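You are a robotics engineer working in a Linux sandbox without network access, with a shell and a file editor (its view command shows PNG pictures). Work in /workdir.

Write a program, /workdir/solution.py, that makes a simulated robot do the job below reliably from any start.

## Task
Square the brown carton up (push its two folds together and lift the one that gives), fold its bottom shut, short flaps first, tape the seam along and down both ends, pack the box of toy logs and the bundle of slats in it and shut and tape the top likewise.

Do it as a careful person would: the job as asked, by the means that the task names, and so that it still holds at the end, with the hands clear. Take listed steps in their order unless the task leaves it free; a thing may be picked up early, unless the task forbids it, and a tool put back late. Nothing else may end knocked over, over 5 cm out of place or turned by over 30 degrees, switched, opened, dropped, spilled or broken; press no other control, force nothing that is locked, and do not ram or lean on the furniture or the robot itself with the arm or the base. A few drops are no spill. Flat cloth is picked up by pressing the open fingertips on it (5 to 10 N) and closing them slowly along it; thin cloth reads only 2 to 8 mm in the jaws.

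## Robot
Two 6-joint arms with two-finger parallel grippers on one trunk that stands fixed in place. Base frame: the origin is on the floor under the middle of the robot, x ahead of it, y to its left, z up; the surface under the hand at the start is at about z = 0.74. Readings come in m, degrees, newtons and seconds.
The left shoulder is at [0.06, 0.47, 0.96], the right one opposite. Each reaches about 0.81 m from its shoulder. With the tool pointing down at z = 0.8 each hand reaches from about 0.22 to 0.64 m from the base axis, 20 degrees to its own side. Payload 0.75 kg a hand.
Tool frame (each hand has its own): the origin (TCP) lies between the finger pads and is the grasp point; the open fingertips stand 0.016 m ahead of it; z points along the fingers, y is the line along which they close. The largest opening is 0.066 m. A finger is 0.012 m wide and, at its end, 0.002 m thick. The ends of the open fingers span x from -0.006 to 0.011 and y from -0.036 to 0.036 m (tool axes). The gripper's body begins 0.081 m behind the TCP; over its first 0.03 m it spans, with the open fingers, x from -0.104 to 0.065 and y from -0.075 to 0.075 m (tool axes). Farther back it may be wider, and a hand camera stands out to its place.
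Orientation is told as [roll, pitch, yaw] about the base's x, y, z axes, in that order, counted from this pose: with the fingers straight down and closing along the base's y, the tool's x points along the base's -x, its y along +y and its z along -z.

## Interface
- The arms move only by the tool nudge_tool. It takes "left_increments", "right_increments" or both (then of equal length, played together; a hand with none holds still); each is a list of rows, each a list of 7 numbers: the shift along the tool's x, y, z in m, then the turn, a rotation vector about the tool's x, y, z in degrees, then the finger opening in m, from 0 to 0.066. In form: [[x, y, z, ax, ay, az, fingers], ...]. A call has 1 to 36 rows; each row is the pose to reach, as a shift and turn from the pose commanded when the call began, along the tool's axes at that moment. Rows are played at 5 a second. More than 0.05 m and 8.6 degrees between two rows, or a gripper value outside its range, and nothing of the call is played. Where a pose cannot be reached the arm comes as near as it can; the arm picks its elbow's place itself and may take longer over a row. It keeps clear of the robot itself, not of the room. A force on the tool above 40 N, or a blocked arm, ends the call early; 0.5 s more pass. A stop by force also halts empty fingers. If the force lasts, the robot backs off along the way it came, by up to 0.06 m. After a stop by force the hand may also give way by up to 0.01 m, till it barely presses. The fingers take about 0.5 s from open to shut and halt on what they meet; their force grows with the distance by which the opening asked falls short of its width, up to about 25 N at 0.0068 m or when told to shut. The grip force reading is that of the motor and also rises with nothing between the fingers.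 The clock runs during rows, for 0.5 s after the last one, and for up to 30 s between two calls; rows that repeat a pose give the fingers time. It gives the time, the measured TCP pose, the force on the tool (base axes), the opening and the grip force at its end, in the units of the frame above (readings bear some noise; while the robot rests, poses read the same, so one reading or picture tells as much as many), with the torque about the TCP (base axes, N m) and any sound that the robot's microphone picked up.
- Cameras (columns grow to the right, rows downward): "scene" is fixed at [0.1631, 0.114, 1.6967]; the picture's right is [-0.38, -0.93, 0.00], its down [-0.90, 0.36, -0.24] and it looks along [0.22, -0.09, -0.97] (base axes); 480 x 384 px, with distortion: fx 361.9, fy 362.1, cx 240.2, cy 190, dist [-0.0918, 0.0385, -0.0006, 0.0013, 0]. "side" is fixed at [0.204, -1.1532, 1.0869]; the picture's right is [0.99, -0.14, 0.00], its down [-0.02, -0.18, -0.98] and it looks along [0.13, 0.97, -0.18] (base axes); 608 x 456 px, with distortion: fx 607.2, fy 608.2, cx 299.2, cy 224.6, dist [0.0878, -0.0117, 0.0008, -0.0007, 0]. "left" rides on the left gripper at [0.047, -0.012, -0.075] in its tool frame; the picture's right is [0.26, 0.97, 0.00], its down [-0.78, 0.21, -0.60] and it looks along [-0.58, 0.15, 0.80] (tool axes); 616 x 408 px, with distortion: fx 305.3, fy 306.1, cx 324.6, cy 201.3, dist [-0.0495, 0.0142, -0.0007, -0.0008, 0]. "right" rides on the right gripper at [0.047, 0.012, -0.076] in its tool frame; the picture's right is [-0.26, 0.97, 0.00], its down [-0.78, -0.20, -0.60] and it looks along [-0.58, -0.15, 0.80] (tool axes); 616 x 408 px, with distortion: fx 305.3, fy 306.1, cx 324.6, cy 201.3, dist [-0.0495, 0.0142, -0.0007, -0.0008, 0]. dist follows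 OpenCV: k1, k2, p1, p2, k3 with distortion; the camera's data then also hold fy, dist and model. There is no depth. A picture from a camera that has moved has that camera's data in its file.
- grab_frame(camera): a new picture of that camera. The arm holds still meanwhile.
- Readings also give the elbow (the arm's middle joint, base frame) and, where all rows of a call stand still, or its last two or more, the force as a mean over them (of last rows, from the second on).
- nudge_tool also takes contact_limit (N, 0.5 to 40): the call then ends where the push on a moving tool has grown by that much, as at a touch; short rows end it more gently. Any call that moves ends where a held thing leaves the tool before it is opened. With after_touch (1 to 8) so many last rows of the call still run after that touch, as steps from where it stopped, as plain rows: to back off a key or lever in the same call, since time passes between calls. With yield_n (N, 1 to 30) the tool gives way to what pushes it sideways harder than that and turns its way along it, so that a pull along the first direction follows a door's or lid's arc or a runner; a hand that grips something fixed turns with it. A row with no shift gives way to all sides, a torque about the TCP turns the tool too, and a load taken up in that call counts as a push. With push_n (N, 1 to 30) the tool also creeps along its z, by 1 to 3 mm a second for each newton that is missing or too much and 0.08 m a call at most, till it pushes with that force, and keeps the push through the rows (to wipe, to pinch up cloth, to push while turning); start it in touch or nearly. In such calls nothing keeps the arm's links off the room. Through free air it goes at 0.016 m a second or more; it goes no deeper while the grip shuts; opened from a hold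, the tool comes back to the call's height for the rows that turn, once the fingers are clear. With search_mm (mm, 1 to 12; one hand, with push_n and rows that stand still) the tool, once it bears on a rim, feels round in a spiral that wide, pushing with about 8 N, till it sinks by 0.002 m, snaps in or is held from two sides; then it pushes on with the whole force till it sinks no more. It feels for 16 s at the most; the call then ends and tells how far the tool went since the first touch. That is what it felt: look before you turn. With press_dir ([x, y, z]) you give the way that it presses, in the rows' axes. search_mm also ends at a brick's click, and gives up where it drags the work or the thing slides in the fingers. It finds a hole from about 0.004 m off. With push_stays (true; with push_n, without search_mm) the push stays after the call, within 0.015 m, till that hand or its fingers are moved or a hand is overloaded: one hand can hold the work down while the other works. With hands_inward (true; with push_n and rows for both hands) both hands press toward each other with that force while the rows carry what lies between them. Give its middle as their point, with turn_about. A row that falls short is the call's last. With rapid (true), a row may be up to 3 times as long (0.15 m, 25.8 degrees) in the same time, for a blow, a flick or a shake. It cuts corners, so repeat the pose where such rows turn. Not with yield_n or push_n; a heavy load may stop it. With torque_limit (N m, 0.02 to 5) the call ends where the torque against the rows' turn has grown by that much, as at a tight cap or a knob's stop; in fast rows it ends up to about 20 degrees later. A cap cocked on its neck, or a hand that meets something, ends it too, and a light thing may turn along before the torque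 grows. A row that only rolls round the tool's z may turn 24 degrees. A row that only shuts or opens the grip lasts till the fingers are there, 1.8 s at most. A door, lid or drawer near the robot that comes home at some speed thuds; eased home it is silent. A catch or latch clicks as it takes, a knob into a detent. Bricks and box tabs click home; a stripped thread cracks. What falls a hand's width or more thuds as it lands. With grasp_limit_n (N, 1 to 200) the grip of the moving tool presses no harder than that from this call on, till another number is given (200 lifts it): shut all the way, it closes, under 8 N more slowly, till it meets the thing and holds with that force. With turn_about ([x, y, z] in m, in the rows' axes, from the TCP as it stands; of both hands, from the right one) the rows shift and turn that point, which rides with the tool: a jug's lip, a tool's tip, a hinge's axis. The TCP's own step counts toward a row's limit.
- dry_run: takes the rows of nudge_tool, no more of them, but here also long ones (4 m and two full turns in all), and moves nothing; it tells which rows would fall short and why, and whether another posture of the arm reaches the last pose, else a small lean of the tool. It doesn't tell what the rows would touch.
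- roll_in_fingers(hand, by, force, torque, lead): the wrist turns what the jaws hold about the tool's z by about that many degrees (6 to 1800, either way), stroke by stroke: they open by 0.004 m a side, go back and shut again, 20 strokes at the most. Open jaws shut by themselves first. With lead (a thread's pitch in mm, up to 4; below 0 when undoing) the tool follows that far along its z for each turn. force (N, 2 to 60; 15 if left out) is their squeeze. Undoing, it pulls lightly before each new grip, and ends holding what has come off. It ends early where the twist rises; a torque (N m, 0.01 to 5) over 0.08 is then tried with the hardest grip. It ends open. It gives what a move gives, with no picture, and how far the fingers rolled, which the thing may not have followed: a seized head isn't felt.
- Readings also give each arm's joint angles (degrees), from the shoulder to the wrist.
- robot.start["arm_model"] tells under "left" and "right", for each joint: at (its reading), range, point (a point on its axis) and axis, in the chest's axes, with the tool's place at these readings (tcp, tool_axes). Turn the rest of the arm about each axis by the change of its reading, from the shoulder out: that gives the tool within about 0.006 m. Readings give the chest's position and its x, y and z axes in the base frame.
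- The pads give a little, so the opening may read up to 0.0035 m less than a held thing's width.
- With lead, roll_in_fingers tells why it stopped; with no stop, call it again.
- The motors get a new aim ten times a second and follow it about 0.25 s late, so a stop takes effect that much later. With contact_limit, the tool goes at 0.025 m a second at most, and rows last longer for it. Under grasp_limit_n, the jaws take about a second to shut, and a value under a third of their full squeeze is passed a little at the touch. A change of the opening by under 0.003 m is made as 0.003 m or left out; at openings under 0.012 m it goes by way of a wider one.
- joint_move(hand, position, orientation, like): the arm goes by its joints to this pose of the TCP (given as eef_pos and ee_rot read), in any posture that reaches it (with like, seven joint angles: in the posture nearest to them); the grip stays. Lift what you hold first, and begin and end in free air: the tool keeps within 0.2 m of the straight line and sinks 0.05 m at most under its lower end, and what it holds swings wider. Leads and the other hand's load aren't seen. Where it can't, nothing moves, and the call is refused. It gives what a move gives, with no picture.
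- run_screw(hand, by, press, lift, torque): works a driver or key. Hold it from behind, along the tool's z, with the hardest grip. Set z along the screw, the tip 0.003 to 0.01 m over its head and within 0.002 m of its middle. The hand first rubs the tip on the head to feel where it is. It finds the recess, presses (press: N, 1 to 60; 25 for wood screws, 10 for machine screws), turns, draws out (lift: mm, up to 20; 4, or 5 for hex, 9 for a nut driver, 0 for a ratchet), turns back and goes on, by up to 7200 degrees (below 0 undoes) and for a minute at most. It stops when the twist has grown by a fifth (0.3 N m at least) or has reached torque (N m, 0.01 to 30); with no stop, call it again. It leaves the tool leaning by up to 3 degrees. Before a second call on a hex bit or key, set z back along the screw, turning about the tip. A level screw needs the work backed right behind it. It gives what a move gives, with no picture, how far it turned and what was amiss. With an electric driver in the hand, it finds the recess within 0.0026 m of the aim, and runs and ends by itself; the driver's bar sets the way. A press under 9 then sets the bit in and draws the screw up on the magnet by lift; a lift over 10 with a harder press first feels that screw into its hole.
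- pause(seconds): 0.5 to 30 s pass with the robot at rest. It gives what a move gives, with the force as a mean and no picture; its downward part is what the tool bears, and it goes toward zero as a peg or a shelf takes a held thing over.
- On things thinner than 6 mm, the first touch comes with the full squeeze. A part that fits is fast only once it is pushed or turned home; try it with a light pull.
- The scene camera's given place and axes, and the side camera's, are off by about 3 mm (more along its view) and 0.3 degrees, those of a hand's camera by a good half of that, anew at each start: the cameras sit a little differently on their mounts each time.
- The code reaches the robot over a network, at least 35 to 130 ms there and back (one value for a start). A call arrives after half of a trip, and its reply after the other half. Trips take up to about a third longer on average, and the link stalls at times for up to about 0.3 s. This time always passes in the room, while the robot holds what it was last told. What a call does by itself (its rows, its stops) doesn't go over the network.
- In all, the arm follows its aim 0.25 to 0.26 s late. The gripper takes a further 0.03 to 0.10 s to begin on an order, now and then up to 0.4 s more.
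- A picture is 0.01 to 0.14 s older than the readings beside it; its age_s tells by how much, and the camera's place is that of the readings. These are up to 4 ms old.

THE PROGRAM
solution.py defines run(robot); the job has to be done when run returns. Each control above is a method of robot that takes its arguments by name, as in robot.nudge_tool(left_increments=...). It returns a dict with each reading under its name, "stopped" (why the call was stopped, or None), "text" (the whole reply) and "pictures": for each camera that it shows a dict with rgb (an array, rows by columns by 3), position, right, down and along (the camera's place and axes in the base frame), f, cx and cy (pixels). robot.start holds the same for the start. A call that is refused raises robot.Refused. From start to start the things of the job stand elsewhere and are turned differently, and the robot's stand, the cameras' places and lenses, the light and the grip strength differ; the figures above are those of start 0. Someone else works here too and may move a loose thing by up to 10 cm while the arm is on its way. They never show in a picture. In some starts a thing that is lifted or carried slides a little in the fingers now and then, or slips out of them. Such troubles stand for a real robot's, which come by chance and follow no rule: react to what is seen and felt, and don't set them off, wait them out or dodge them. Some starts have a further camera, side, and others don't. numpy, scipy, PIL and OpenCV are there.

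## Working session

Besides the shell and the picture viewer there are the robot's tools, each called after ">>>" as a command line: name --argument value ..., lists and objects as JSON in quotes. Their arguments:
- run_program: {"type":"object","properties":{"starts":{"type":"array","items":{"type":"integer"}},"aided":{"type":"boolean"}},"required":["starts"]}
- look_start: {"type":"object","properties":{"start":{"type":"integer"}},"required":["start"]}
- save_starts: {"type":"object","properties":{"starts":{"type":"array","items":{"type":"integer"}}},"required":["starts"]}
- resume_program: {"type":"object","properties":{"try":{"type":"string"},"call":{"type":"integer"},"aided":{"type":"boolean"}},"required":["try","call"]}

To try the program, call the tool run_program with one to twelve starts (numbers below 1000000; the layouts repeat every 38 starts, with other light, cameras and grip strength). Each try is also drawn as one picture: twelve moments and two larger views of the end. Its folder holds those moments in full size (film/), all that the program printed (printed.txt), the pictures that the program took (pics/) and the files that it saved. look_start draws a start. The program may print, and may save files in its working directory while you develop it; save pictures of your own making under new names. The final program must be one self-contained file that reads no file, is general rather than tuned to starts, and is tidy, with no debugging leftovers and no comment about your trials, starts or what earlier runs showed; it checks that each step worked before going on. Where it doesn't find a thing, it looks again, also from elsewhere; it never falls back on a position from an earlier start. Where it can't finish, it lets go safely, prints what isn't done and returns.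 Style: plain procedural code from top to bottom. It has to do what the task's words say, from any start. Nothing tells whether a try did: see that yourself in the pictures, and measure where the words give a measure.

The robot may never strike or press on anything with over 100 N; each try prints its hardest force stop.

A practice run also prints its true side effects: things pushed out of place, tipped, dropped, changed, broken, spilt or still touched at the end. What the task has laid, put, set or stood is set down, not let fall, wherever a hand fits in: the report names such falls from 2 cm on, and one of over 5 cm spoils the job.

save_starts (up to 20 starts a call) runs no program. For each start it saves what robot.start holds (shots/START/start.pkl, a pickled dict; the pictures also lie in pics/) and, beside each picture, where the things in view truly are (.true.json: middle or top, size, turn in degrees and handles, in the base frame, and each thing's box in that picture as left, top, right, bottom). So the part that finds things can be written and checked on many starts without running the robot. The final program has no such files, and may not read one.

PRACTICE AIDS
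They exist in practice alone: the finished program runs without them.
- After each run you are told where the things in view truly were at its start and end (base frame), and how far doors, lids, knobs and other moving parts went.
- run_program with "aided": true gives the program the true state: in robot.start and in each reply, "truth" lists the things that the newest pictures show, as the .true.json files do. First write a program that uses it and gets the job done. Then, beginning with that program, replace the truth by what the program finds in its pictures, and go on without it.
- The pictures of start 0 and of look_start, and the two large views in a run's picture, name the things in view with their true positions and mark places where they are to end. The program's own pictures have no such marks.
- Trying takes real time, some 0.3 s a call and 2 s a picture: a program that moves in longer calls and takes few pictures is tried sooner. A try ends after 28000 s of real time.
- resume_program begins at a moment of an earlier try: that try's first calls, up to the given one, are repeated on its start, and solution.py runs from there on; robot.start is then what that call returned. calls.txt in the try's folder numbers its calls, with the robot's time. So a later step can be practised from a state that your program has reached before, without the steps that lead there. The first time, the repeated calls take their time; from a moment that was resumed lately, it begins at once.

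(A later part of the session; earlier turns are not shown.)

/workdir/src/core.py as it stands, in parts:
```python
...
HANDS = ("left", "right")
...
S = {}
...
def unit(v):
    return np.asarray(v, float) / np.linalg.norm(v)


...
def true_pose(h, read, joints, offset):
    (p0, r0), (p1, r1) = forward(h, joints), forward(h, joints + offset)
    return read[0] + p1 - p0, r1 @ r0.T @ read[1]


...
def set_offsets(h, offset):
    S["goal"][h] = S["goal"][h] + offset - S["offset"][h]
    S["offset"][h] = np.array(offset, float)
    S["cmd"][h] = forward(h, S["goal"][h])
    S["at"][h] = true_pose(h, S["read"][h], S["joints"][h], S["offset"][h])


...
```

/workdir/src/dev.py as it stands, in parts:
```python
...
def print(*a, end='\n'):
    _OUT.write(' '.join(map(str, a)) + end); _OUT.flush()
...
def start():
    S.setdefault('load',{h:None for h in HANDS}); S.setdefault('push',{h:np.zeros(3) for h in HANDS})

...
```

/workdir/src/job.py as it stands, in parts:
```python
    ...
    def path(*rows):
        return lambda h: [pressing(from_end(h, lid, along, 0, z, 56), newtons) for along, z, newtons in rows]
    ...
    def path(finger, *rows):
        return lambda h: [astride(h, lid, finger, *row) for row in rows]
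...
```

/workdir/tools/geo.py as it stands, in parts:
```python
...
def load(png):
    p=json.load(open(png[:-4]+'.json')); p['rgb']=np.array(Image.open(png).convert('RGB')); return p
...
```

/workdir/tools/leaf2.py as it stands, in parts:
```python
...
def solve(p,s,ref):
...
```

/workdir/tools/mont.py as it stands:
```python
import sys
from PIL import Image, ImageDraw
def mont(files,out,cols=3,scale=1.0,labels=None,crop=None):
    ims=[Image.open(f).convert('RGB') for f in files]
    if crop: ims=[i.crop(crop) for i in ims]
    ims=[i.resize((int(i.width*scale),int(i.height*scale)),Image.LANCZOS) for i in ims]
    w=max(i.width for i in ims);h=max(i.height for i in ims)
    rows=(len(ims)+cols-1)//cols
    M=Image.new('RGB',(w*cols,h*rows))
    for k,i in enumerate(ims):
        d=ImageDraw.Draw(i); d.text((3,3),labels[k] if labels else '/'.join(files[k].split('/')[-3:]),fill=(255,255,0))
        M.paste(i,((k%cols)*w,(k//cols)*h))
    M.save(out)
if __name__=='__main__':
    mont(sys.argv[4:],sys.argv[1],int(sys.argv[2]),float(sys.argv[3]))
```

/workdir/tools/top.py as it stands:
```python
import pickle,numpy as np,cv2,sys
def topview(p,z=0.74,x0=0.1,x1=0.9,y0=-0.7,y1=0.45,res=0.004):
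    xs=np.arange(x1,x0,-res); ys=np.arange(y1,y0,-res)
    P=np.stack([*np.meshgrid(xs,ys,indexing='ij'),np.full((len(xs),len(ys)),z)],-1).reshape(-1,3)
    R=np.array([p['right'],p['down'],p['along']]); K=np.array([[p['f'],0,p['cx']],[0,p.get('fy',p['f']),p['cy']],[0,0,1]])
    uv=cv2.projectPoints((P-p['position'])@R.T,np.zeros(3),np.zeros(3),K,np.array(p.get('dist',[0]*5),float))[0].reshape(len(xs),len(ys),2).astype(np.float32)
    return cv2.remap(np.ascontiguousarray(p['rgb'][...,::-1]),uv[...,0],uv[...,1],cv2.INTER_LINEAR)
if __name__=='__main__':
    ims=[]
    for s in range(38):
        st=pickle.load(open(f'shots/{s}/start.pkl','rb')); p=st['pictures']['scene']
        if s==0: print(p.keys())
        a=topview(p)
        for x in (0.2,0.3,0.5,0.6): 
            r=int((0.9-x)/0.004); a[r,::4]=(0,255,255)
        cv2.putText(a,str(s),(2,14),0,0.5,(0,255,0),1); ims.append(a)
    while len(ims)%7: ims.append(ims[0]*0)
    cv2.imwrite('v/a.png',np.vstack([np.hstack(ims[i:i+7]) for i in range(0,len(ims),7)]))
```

```bash
cd /workdir; cat > src/see.py <<'E'


LEAFLET_GUESS = np.array([0.68, -0.08, 0.87])
LEAFLET_AXES = np.array([-Y, unit([0.6, 0, 1]), unit([-1, 0, 0.6])]).T
LEAFLET_VIEWS = ((-25, -25, 148, 76, 83, -26), (46, 11, 61, -8, 82, 15), (50, -30, 150, -100, 30, 15),
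                 (39, 7, 150, -18, -52, 71))
ERROR_SPREAD = np.array(([1, 0.25, 0.3, 3, 1, 1.7] + [0.0017] * 3 + [0.17] * 3) * 2
                        + [0.003, 0.003, 0.005] + [0.3] * 3 + [0.1, 0.3, 0.3])


def look(camera):
    """A new picture, with the readings that its camera's place depends on."""
    picture = S["robot"].grab_frame(camera=camera)["pictures"][camera]
    view = dict(camera=camera, rgb=picture["rgb"], dist=np.array(picture["dist"], float),
                lens=np.array([[picture["f"], 0, picture["cx"]], [0, picture["fy"], picture["cy"]], [0, 0, 1]]),
                told=(np.array(picture["position"]), np.array([picture[k] for k in ("right", "down", "along")]).T),
                arm=(S["read"].get(camera), S["joints"].get(camera)))
    view["place"] = camera_place(view, S["offset"].get(camera), S["mount"][camera])
    return view


def camera_place(view, offset, mount):
    position, axes = view["told"]
    if view["camera"] in HANDS:
        read, joints = view["arm"]
        tool = true_pose(view["camera"], read, joints, offset)
        error = tool[1] @ read[1].T
        position, axes = tool[0] + error @ (position - read[0]), error @ axes
    return position + axes @ mount[:3], axes @ Rot.from_rotvec(mount[3:], degrees=True).as_matrix()


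def project(view, points):
    """The pixels at which points appear; those far outside the picture are kept just outside it."""
    d = (points - view["place"][0]) @ view["place"][1]
    x, y = np.moveaxis(np.clip(d[..., :2] / np.maximum(d[..., 2:], 1e-3), -1.6, 1.6), -1, 0)
    k1, k2, p1, p2, k3 = view["dist"]
    r2 = np.minimum(x * x + y * y, 2.5)
    k = 1 + r2 * (k1 + r2 * (k2 + r2 * k3))
    bent = [x * k + 2 * p1 * x * y + p2 * (r2 + 2 * x * x), y * k + 2 * p2 * x * y + p1 * (r2 + 2 * y * y)]
    return np.stack(bent, -1) * np.diag(view["lens"])[:2] + view["lens"][:2, 2]


def rectify(view, image, points):
    """What a picture shows at a grid of points."""
    return cv2.remap(image, project(view, points).astype(np.float32), None, cv2.INTER_LINEAR)


def leaflet_features(view):
    """Features of the print, found in a frontal view: their rays in the camera's axes, and their descriptors."""
    def on_leaflet(cells):
        return LEAFLET_GUESS + (cells - [400, 300]) * [0.001, -0.001] @ LEAFLET_AXES[:, :2].T
    grey = cv2.cvtColor(view["rgb"], cv2.COLOR_RGB2GRAY)
    frontal = rectify(view, grey, on_leaflet(np.dstack(np.meshgrid(np.arange(800), np.arange(600)))))
    keys, descriptors = cv2.SIFT_create(contrastThreshold=0.03).detectAndCompute(frontal, None)
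    cells = np.array([key.pt for key in keys]).reshape(-1, 2)
    rays = (on_leaflet(cells) - view["place"][0]) @ view["place"][1]
    return cells, rays / rays[:, 2:], descriptors


def shared_features(a, b):
    """The rays of the features that two views have in common, or None."""
    if min(len(a[0]), len(b[0])) < 20:
        return None
    pairs = np.array([(m.queryIdx, m.trainIdx) for m, n in cv2.BFMatcher().knnMatch(a[2], b[2], k=2)
                      if m.distance < 0.75 * n.distance])
    if len(pairs) < 20:
        return None
    good = cv2.findHomography(a[0][pairs[:, 0]], b[0][pairs[:, 1]], cv2.RANSAC, 2.0)[1].ravel() > 0
    return (a[1][pairs[good, 0]], b[1][pairs[good, 1]]) if good.sum() >= 20 else None


def fit_errors(views):
    """Finds the joints' offsets and the cameras' mounting errors that make all views of the leaflet agree."""
    features = [leaflet_features(view) for view in views]
    shared = {(i, j): shared_features(features[i], features[j]) for i in range(len(views)) for j in range(i)}
    shared = {pair: rays for pair, rays in shared.items() if rays}
    if not shared:
        return False

    def unpack(x):
        e = x * ERROR_SPREAD
        normal = unit(LEAFLET_AXES @ [e[31], e[32], 1])
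        return (dict(left=e[:6], right=e[12:18]), dict(left=e[6:12], right=e[18:24], scene=e[24:30]),
                (normal, normal @ LEAFLET_GUESS + e[30]))

    def misfits(x):
        offset, mount, (normal, distance) = unpack(x)
        places = [camera_place(view, offset.get(view["camera"]), mount[view["camera"]]) for view in views]
        out = []
        for pair, rays in shared.items():
            spots, blur = [], 0
            for k, ray in zip(pair, rays):
                ray = ray @ places[k][1].T
                depth = ((distance - normal @ places[k][0]) / (ray @ normal))[:, None]
                spots.append(places[k][0] + depth * ray)
                blur = blur + (depth / views[k]["lens"][0, 0]) ** 2
            out.append(((spots[0] - spots[1]) @ LEAFLET_AXES[:, :2] / np.sqrt(blur)).ravel())
        return np.concatenate(out)

    x = np.zeros(len(ERROR_SPREAD))
    for tolerance in (100, 30, 10, 3, 1, 0.5, 0.5, 0.5):
        misfit = misfits(x)
        slopes = np.array([misfits(x + step) - misfit for step in np.eye(len(x)) * 1e-4]).T / 1e-4
        weighted = slopes.T / (1 + (misfit / tolerance) ** 2) / (4 * tolerance) ** 2
        x -= np.linalg.solve(weighted @ slopes + np.eye(len(x)), weighted @ misfit + x)
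    offset, S["mount"], S["leaflet"] = unpack(x)
    S["_cal"] = (np.median(np.abs(misfit)), {k: len(r[0]) for k, r in shared.items()}, x)
    for h in HANDS:
        set_offsets(h, offset[h])
    used = [views[k]["camera"] for k in set(np.ravel(list(shared)))]
    return min(map(used.count, HANDS)) >= 3 and np.median(np.abs(misfit)) < 0.6
E
cat > tools/tcal.py <<'E'
import sys,pickle,glob,time,numpy as np
sys.path.insert(0,'tools')
from geo import load
np.set_printoptions(precision=2,suppress=True,linewidth=200)
G={}; exec(open('src/core.py').read()+open('src/see.py').read(),G); S=G['S']
OFFS = {2: ([0.08,0.19,-0.11,0.01,-0.07,2.12], [1.21,0.06,0.32,-4.25,-0.16,-0.96]),
        4: ([-1.57,-0.16,0.01,4.88,-0.73,-1.43], [-0.9,0.17,-0.2,1.37,0.14,2.24]),
        23: ([-0.01,-0.15,0.35,1.36,-0.97,1.38], [0.68,0.05,0.16,-3.13,1.49,-1.79])}
class R:
    def grab_frame(s,camera): return dict(pictures={camera:s.p})
for s in (2,4,23):
  for sel in (slice(0,30,6),slice(3,30,6),slice(0,30,3)):
    r=R(); r.start=pickle.load(open(f'shots/{s}/start.pkl','rb')); G['begin'](r); S['mount']={c:np.zeros(6) for c in ('left','right','scene')}
    L=pickle.load(open(f'runs/006_start{s}/log.pkl','rb')); V={'left':[],'right':[]}
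    r.p=r.start['pictures']['scene']; sc=G['look']('scene')
    for e in L:
        if e['name']=='grab_frame':
            c=e['kw']['camera']
            if c in V: r.p=load(f"runs/006_start{s}/p{e['n']:04d}_{c}.png"); V[c].append(G['look'](c))
        else: G['note'](e['reply'])
    t=time.time(); ok=G['fit_errors']([sc]+V['left'][sel]+V['right'][sel])
    print(s,ok,'t%.1f'%(time.time()-t),'med%.2f'%S['_cal'][0],len(S['_cal'][1]),int(np.median(list(S['_cal'][1].values()))),sum(k[1]==0 for k in S['_cal'][1]),S['offset']['left']-OFFS[s][0],S['offset']['right']-OFFS[s][1],S['mount']['scene']*[1e3,1e3,1e3,1,1,1],S['leaflet'][0],'%.3f'%S['leaflet'][1])
E
python3 tools/tcal.py
```

```text
2 True t1.8 med0.15 55 125 10 [0.   0.04 0.13 0.04 0.06 0.23] [ 0.19  0.04  0.05 -0.01  0.02  0.08] [-1.07  0.19  0.8   0.05  0.16 -0.11] [-0.86 -0.    0.5 ] -0.180
2 True t1.7 med0.13 55 126 10 [-0.05 -0.17  0.19 -0.01 -0.02  0.16] [ 0.26  0.01  0.    0.05  0.05 -0.01] [-0.21  0.01  0.69 -0.03  0.05 -0.08] [-0.87 -0.    0.5 ] -0.184
2 True t4.3 med0.14 210 129 20 [-0.07 -0.01  0.17  0.05  0.06  0.18] [ 0.24  0.03  0.01  0.01 -0.02  0.05] [-0.72  0.69 -0.46  0.03  0.15 -0.14] [-0.86 -0.    0.5 ] -0.182
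4 True t1.8 med0.14 55 138 10 [-0.08 -0.23  0.12  0.01  0.04 -0.11] [ 0.07 -0.08 -0.12  0.02 -0.01 -0.05] [ 0.74 -0.2  -0.38  0.06 -0.31  0.17] [-0.87 -0.    0.5 ] -0.189
4 True t1.8 med0.13 55 151 10 [-0.04  0.01  0.08 -0.07 -0.04  0.16] [ 0.3   0.14 -0.08  0.01  0.01  0.21] [ 0.63 -0.87  1.57 -0.1  -0.42  0.04] [-0.86 -0.    0.5 ] -0.183
4 True t4.5 med0.16 210 151 20 [-0.04 -0.01  0.12 -0.    0.02  0.01] [ 0.16  0.13 -0.08  0.02 -0.01  0.1 ] [ 1.74 -1.11  0.2  -0.12 -0.42  0.1 ] [-0.86 -0.    0.5 ] -0.184
23 True t1.8 med0.16 55 97 10 [ 0.12 -0.21  0.29  0.04 -0.04  0.1 ] [-0.01 -0.04  0.14  0.03  0.02  0.11] [ 3.6   0.76  0.26 -0.06  0.52  0.39] [-0.86  0.02  0.5 ] -0.171
23 True t1.8 med0.15 55 83 10 [ 0.18  0.04  0.11  0.01 -0.01  0.1 ] [-0.09 -0.22  0.24 -0.01 -0.16  0.18] [ 4.    0.75  2.24 -0.06  0.49  0.45] [-0.86  0.01  0.5 ] -0.170
23 True t4.2 med0.17 210 97 20 [ 0.08 -0.26  0.22  0.01 -0.03  0.08] [ 0.   -0.19  0.16  0.01 -0.01 -0.02] [3.53 1.02 0.73 0.02 0.53 0.31] [-0.87  0.01  0.5 ] -0.174
```

```bash
cd /workdir; python3 - <<'E'
import sys,pickle,numpy as np; sys.path.insert(0,'tools')
from mont import mont
mont(['shots/0/pics/000_left.png','shots/0/pics/000_right.png','shots/9/pics/000_left.png','shots/9/pics/000_right.png'],'v/a.png',2,0.8)
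for s in range(38):
    p=pickle.load(open(f'shots/{s}/start.pkl','rb')); c=p['pictures']['scene']
    print(s,np.round(c['position'],2),round(c['f']),end=' | ')
E
```

```text
0 [0.16 0.11 1.7 ] 362 | 1 [0.19 0.04 1.73] 357 | 2 [0.62 0.21 1.67] 450 | 3 [0.23 0.08 1.72] 320 | 4 [ 0.26 -0.04  1.71] 415 | 5 [ 0.23 -0.01  1.72] 372 | 6 [-0.14  0.02  1.5 ] 218 | 7 [ 0.22 -0.    1.73] 350 | 8 [ 0.1  -0.11  1.69] 368 | 9 [0.48 0.08 1.73] 422 | 10 [0.11 0.2  2.03] 467 | 11 [0.06 0.24 1.89] 340 | 12 [0.01 0.38 1.86] 467 | 13 [0.2  0.01 1.68] 376 | 14 [0.07 0.5  1.85] 467 | 15 [0.17 0.07 1.7 ] 369 | 16 [0.12 0.02 1.69] 414 | 17 [0.15 0.11 1.67] 340 | 18 [ 0.45 -0.35  1.65] 386 | 19 [ 0.07 -0.04  1.7 ] 389 | 20 [0.24 0.03 1.7 ] 411 | 21 [0.21 0.08 1.7 ] 326 | 22 [0.2  0.03 1.72] 354 | 23 [0.19 0.03 1.72] 394 | 24 [0.21 0.04 1.72] 319 | 25 [0.19 0.08 1.7 ] 318 | 26 [0.08 0.46 1.85] 467 | 27 [ 0.14 -0.06  1.72] 392 | 28 [ 0.07 -0.19  1.67] 450 | 29 [0.21 0.15 1.7 ] 388 | 30 [0.05 0.4  2.03] 467 | 31 [ 0.48 -0.11  1.72] 307 | 32 [0.26 0.1  1.91] 394 | 33 [0.18 0.02 1.7 ] 402 | 34 [ 0.17 -0.09  1.72] 433 | 35 [0.22 0.09 1.71] 338 | 36 [ 0.26 -0.19  1.69] 393 | 37 [0.01 0.31 1.87] 356 | 
```

View /workdir/v/a.png

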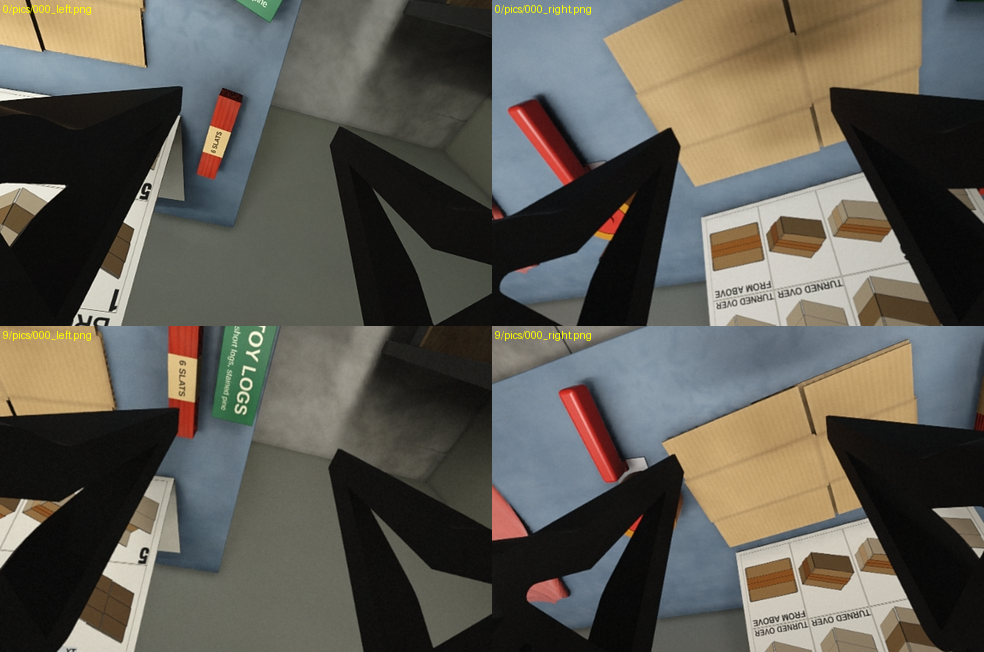

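```bash
cd /workdir; tail -32 runs/066_start23/log.txt | cut -c1-330; python3 - <<'E'
import pickle,numpy as np
np.set_printoptions(precision=0,suppress=True,linewidth=200)
L=pickle.load(open('runs/066_start2/log.pkl','rb'))
for e in L:
    if e['n'] in (69,149,172): print({k:v for k,v in e['reply'].items() if not k.startswith(('left','right','chest','truth','text'))})
for e in L:
    if 52<=e['n']<=92 and 'time_s' in e['reply']: print(e['n'],e['name'][:5],np.delete(e['reply']['right_joint angles'],2),end='; ')
L=pickle.load(open('runs/066_start23/log.pkl','rb'))
print()
for e in L[-12:]:
    if 'time_s' in e['reply']: print(e['n'],e['name'][:5],np.delete(e['reply']['right_joint angles'],2),end='; ')
print(L[0]['reply'].get('truth',[None])[0])
for t in [e for e in L if e['name']=='grab_frame'][-1]['reply']['truth']: print(t)
E
```

```text
  pic 84 roller [136 -32 -47] read [117   0 -43] lean 23 pry -5 piv 9 ft=2 lw=92 | C[ 353 -136  856] y138
#85 t178 | r [241 -25 1149] e[0 -1 1] a0.5 F[0  1 -11] w22.1
  pic 86 roller [147  -6  49] read [140   1  51] lean 12 pry -2 piv 1 ft=2 lw=92 | C[ 353 -136  856] y138
#87 t182 | r [555 -310 1159] e[0 -1 -3] a0.1 F[-14 -1 -13] w21.6
#88 t186 | l [224 -16 1043] e[0 0 2] a0.3 F[1 0 -5] w65.9
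Traceback (most recent call last):
  File "solution.py", line 637, in run
    start(); experiment()
             ~~~~~~~~~~^^
  File "solution.py", line 710, in experiment
    close_side(find_carton('up',work),0.902)
    ~~~~~~~~~~^^^^^^^^^^^^^^^^^^^^^^^^^^^^^^
  File "solution.py", line 570, in close_side
    lay_gun_down(gun)
    ~~~~~~~~~~~~^^^^^
  File "solution.py", line 484, in lay_gun_down
    jump("right", shifted(hold, UP * 0.25), hold)
    ~~~~^^^^^^^^^^^^^^^^^^^^^^^^^^^^^^^^^^^^^^^^^
  File "solution.py", line 268, in jump
    note(S["robot"].joint_move(hand=h, position=sent[0].tolist(), like=np.insert(q, 2, 0).tolist(),
         ~~~~~~~~~~~~~~~~~~~~~^^^^^^^^^^^^^^^^^^^^^^^^^^^^^^^^^^^^^^^^^^^^^^^^^^^^^^^^^^^^^^^^^^^^^
  File "solution.py", line 605, in f
    r = getattr(s._r, name)(**kw)
Refused: it found no way there; nothing moved

{'stopped': None, 'time_s': 133.5, 'heard': 'rip'}
{'stopped': 'stopped in row 8 (left hand): the force on the tool passed its limit at 40 N (the readings are from after the stop); the commanded pose is now the measured one', 'time_s': 306.8, 'stops so far': '1, the hardest at 40 N', 'stopped in row 8 (left hand)': 'the force on the tool passed its limit at 40 N (the readings are from after the stop); the commanded pose is now the measured one'}
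{'stopped': 'stopped in row 8 (left hand): the force on the tool passed its limit at 53 N (the readings are from after the stop); the commanded pose is now the measured one', 'time_s': 340.3, 'stops so far': '2, the hardest at 53 N', 'stopped in row 8 (left hand)': 'the force on the tool passed its limit at 53 N (the readings are from after the stop); the commanded pose is now the measured one'}
52 nudge [ 12.  32.  60.  29. 105. -31.]; 55 nudge [ -3.  12.  87.  24. 104. -49.]; 56 joint [  20.  -15.  133.  -20.   31. -140.]; 57 nudge [  20.   22.  144. -144.   23.  -11.]; 58 nudge [  20.   22.  144. -143.   23.  -11.]; 59 nudge [ 20.   0. 143. -70.  13. -88.]; 60 nudge [  20.  -22.  119.  -12.   50. -151.]; 62 joint [ -1.  15.  76.  60.  68. -46.]; 64 nudge [ -6.  38.  69.  64.  84. -46.]; 67 nudge [ -4.  32.  79.  66.  79. -51.]; 69 nudge [  1.  19.  78.  57.  76. -42.]; 71 nudge [ 29.  -6.  99.  30.  49. -22.]; 72 nudge [ 31.  -7. 100.  28.  48. -19.]; 74 nudge [ 31.  -7. 100.  28.  48. -19.]; 75 nudge [ 31.  -7. 100.  28.  48. -19.]; 76 nudge [ 48.  -9. 102.  14.  43.   4.]; 78 nudge [ 87.  13.  82. -45.  72.  41.]; 79 nudge [100.  41.  60. -65.  95.  33.]; 81 nudge [100.  42.  66. -65.  92.  41.]; 83 nudge [ 86.  12.  89. -46.  66.  47.]; 85 nudge [ 80.   5.  75. -30.  72.  33.]; 87 nudge [  2.  18.  56.  45.  85. -32.]; 88 nudge [  2.  18.  56.  45.  85. -32.]; 89 joint [  25.  -24.  136.  -39.   30. -122.]; 90 nudge [  25.   14.  151. -140.   36.  -11.]; 91 nudge [  25.   28.  149. -148.   46.   -1.]; 92 nudge [ 26. -19. 143. -61.  22. -98.]; 
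78 nudge [ 89.  14.  85. -50.  70.  45.]; 79 nudge [100.  38.  67. -68.  90.  38.]; 81 nudge [100.  40.  73. -68.  88.  45.]; 83 nudge [ 87.  10.  93. -49.  62.  50.]; 85 nudge [ 80.   3.  80. -32.  66.  34.]; 87 nudge [  3.  18.  58.  44.  81. -33.]; 88 nudge [  3.  18.  57.  44.  81. -33.]; {'name': 'brown carton', 'centre': [0.459, 0.027, 0.742], 'size': [0.21, 0.091, 0.004], 'yaw': -85.0, 'tilt': 0, 'foot_top_z': [0.74, 0.743]}
{'name': 'brown carton', 'centre': [0.306, -0.19, 0.856], 'size': [0.21, 0.091, 0.004], 'yaw': -42.0, 'tilt': 90, 'foot_top_z': [0.811, 0.902]}
{'name': 'box of toy logs', 'centre': [0.336, 0.201, 0.761], 'size': [0.125, 0.052, 0.042], 'yaw': 15.0, 'tilt': 0, 'foot_top_z': [0.74, 0.782]}
{'name': 'brown carton inside', 'top': [0.354, -0.137, 0.896], 'size': [0.198, 0.128], 'yaw': -42.0}
{'name': 'bundle of slats', 'centre': [0.504, 0.202, 0.755], 'size': [0.15, 0.032, 0.03], 'yaw': -167.0, 'tilt': 0, 'foot_top_z': [0.74, 0.77]}
{'name': 'brown carton back bottom flap', 'centre': [0.375, -0.107, 0.902], 'handles': [[0.382, -0.15, 0.902]], 'moves': 'turns', 'axis': [0.74, -0.67, 0.0], 'pivot': [0.399, -0.081, 0.902], 'now': 90.2, 'shut_open': [90.0, 0.0]}
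{'name': 'brown carton back wall', 'centre': [0.399, -0.081, 0.856], 'moves': 'turns', 'axis': [0.0, 0.0, 1.0], 'pivot': [0.476, -0.153, 0.856], 'now': 88.5, 'shut_open': [90.0, 0.0]}
{'name': 'brown carton left bottom flap', 'centre': [0.3, -0.087, 0.898], 'handles': [[0.336, -0.088, 0.898]], 'moves': 'turns', 'axis': [0.65, 0.76, 0.0], 'pivot': [0.273, -0.064, 0.898], 'now': 89.9, 'shut_open': [90.0, 0.0]}
{'name': 'red tape gun', 'centre': [0.257, -0.051, 1.1], 'size': [0.307, 0.125, 0.058], 'yaw': -44.0, 'tilt': 89, 'foot_top_z': [0.936, 1.264], 'handles': [[0.23, -0.025, 1.187]]}
{'name': 'brown carton front bottom flap', 'centre': [0.33, -0.164, 0.902], 'handles': [[0.323, -0.121, 0.902]], 'moves': 'turns', 'axis': [-0.74, 0.67, 0.0], 'pivot': [0.306, -0.19, 0.902], 'now': 90.2, 'shut_open': [90.0, 0.0]}
{'name': 'brown carton left wall', 'centre': [0.273, -0.064, 0.856], 'moves': 'turns', 'axis': [0.0, 0.0, 1.0], 'pivot': [0.32, -0.012, 0.856], 'now': 91.5, 'shut_open': [90.0, 0.0]}
{'name': 'brown carton right bottom flap', 'centre': [0.405, -0.184, 0.898], 'handles': [[0.37, -0.183, 0.898]], 'moves': 'turns', 'axis': [-0.65, -0.76, 0.0], 'pivot': [0.432, -0.207, 0.898], 'now': 89.9, 'shut_open': [90.0, 0.0]}
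{'name': 'brown carton back top flap', 'centre': [0.399, -0.081, 0.775], 'handles': [[0.399, -0.081, 0.748]], 'moves': 'turns', 'axis': [-0.74, 0.67, 0.0], 'pivot': [0.399, -0.081, 0.811], 'now': 0.5, 'shut_open': [90.0, 0.0]}
{'name': 'brown carton right wall', 'centre': [0.432, -0.207, 0.856], 'moves': 'turns', 'axis': [0.0, 0.0, 1.0], 'pivot': [0.385, -0.259, 0.856], 'now': 91.5, 'shut_open': [90.0, 0.0]}
{'name': 'brown carton left top flap', 'centre': [0.273, -0.064, 0.779], 'handles': [[0.273, -0.064, 0.752]], 'moves': 'turns', 'axis': [-0.65, -0.76, 0.0], 'pivot': [0.273, -0.064, 0.815], 'now': -0.0, 'shut_open': [90.0, 0.0]}
{'name': 'brown carton front top flap', 'centre': [0.307, -0.189, 0.775], 'handles': [[0.307, -0.189, 0.748]], 'moves': 'turns', 'axis': [0.74, -0.67, 0.0], 'pivot': [0.306, -0.19, 0.811], 'now': 1.7, 'shut_open': [90.0, 0.0]}
{'name': 'carton leaflet', 'centre': [0.73, 0.004, 0.873], 'size': [0.42, 0.193, 0.265], 'yaw': -91.0, 'tilt': 0, 'foot_top_z': [0.74, 1.005]}
```

```bash
cd /workdir; cat tools/front.py; cat tools/front.json; echo; cat tools/place.py; cat tools/srch5.py | head -30; cat exp/g7.py | head -40
```

```text
import pickle,numpy as np,cv2,json
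from top import topview
out={}
for s in range(38):
    p=pickle.load(open(f'/workdir/shots/{s}/start.pkl','rb'))['pictures']['scene']
    a=topview(p,res=0.002).astype(float); b=(a[...,0]-a[...,2])/(a.sum(2)+30)
    xs=np.arange(0.9,0.1,-0.002); ys=np.arange(0.45,-0.7,-0.002)
    sel=(xs<0.55)&(xs>0.33); ref=np.percentile(b[sel][:,(ys<0.2)&(ys>-0.55)],85)
    L=a.sum(2); m=(b>ref-0.06)&(L>0.6*np.percentile(L[sel][b[sel]>ref-0.02],50))
    prof=m[:,(ys<0.2)&(ys>-0.55)].mean(1); k=np.argmax((prof[:-6]-prof[6:])*(xs[:-6]<0.36))
    py=m[(xs<0.6)&(xs>0.32)].mean(0); j=np.argmax((py[6:]-py[:-6])*(ys[:-6]>0.15))
    out[s]=(round(xs[k+3],3),round(ys[j+3],3))
print(out); json.dump(out,open('/workdir/tools/front.json','w'))
{"0": [0.2, 0.276], "1": [0.244, 0.19], "2": [0.25, 0.27], "3": [0.248, 0.228], "4": [0.248, 0.216], "5": [0.242, 0.228], "6": [0.22, 0.27], "7": [0.242, 0.16], "8": [0.254, 0.22], "9": [0.25, 0.268], "10": [0.296, 0.216], "11": [0.244, 0.226], "12": [0.252, 0.218], "13": [0.25, 0.22], "14": [0.254, 0.222], "15": [0.244, 0.27], "16": [0.252, 0.228], "17": [0.246, 0.228], "18": [0.24, 0.222], "19": [0.252, 0.168], "20": [0.3, 0.272], "21": [0.244, 0.218], "22": [0.246, 0.22], "23": [0.246, 0.282], "24": [0.244, 0.164], "25": [0.246, 0.146], "26": [0.258, 0.228], "27": [0.242, 0.218], "28": [0.244, 0.218], "29": [0.248, 0.326], "30": [0.258, 0.318], "31": [0.254, 0.218], "32": [0.35, 0.22], "33": [0.244, 0.226], "34": [0.25, 0.222], "35": [0.25, 0.174], "36": [0.246, 0.32], "37": [0.252, 0.222]}
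from plan import *
import io,contextlib
T=layout(2); ob=obstacles(T,0.6)
G['find_goods']=lambda n:(np.array(T[n]['centre']),T[n]['yaw'])
gun=(np.array(T['red tape gun']['handles'][0]),0)
def marg(fn,*a):
    f.reset()
    try: fn(*a)
    except G['Unfinished'] as e: return dict(fail=-99)
    r={}
    for h in HANDS:
        if not f.q[h]: continue
        q=np.array(f.q[h]); P=[forward(h,x) for x in q]; pts=np.concatenate([p+BODY@R.T for p,R in P])
        r[h[0]+'span']=606-1000*max(np.linalg.norm(p-HAND*R[:,2]-shoulder(h)) for p,R in P)
        r[h[0]+'room']=2*np.minimum(q-JOINT_LOW,JOINT_HIGH-q).min(); r[h[0]+'q5']=3*np.abs(q[:,4]).min()
        r[h[0]+'deck']=np.maximum(pts[:,0]-0.175,pts[:,2]-0.83).min()*1000
    return r
def worst(r): k=min(r,key=r.get); return '%s%3.0f'%(k.ljust(6),r[k])
if __name__=='__main__':
  for x in (0.365,0.395):
    for yaw in (126,132,138,144):
        for y in (-0.09,-0.11,-0.13):
            place=(np.array([x,y,0.74]),yaw); o=f'{x} {y} {yaw}:'
            for top in (0.902,0.83):
                restart(); lid=raised(place,top)
                r=marg(fold_short_flaps,lid,12); r2=marg(fold_long_flaps,lid); o+=' fold '+worst({k:min(r.get(k,99),r2.get(k,99)) for k in {**r,**r2}})
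                marg(take_gun,gun); o+=' tape '+worst(marg(tape_seam,lid))+' |'
            restart(); o+=' pack '+worst(marg(pack,'box of toy logs',place,0.748))
            print(o)
import sys,itertools; sys.path.insert(0,'/workdir/tools')
from plan import *
restart()
def evalu(h,poses,ob):
    q=inverse(h,*poses[0][:2],np.zeros(6)); best=None
    if q is None: return None
    for st in (q,wrap(q*[1,1,1,1,-1,1]+[0,0,0,180,0,180])):
        way=follow(h,st,poses) if within(h,st) else None
        if way is None: continue
        room=np.minimum(way-JOINT_LOW,JOINT_HIGH-way).min(); q5=np.abs(way[:,4]).min()
        P=[forward(h,x) for x in way]; pts=np.concatenate([p+BODY@R.T for p,R in P])
        deck=np.maximum(pts[:,0]-0.175,pts[:,2]-0.83).min()*1000; z=(pts[:,2].min()-0.74)*1000
        span=606-1000*max(np.linalg.norm(p-HAND*R[:,2]-shoulder(h)) for p,R in P)
        o=min(f(pts).min() for f in ob.values())*1000
        r=(round(min(room*1.5,q5*2,deck,z,span,o)),dict(room=round(room),q5=round(q5),deck=round(deck),z=round(z),span=round(span),ob=round(o)))
        if best is None or r[0]>best[0]: best=r
    return best
if __name__=='__main__':
  T=layout(2); ob=obstacles(T,0.6)
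  a=(np.array([0.36,-0.132,0.74]),128); b=(np.array([0.385,-0.125,0.74]),130)
  for sign,dz,sw in itertools.product((1,-1),(0,-20),(0,-15)):
    o=f'sign {sign} dz {dz} sw {sw}'
    for h in HANDS:
        res=[]
        for s0,d0,d1 in itertools.product((0,180),(20,35,50),(25,38,50)):
            k=1 if s0==0 else -1; spins=(s0,s0+180*sign); dips=(d0*k,-d1*k)
            st=raised(a,0.856+dz/1000); go=raised(b,0.786-dz/1000)
            ready=clamp_pose(h,st,spins[0],dips[0],25)
            end=clamp_pose(h,go,spins[1],dips[1],30)
            r=evalu(h,[ready]+G['carrying_path'](h,st,go,spins,dips,0.90,sw)+[end],ob)
def experiment():
    global WATCH
    WATCH='side'
    lid=(np.array([0.357,-0.135,0.904]),128)
    def roll(*rows, **options):
        move(right=[gun_pose(lid, *row) for row in rows], **{"step": 0.005, "swing": 3, **options})
        watch("roll", lid)
    roll((106, 0, 0), (116, -2, 10))
    roll((115, -4, 25), (112, 0, 66))
    roll((104, -2, 66))
    for z in (-10,-18,-26,-34,-42): roll((104, z, 66))
    for lean in (56,48,40,32): roll((104, -42, lean))
    roll((135, -38, 22))
    roll((140, 50, 15), step=0.01)
    move(right=[gun_pose(lid, 60, 80, 0), gun_pose(lid, -170, 90, -20)], step=0.025)
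    snap('side')
```

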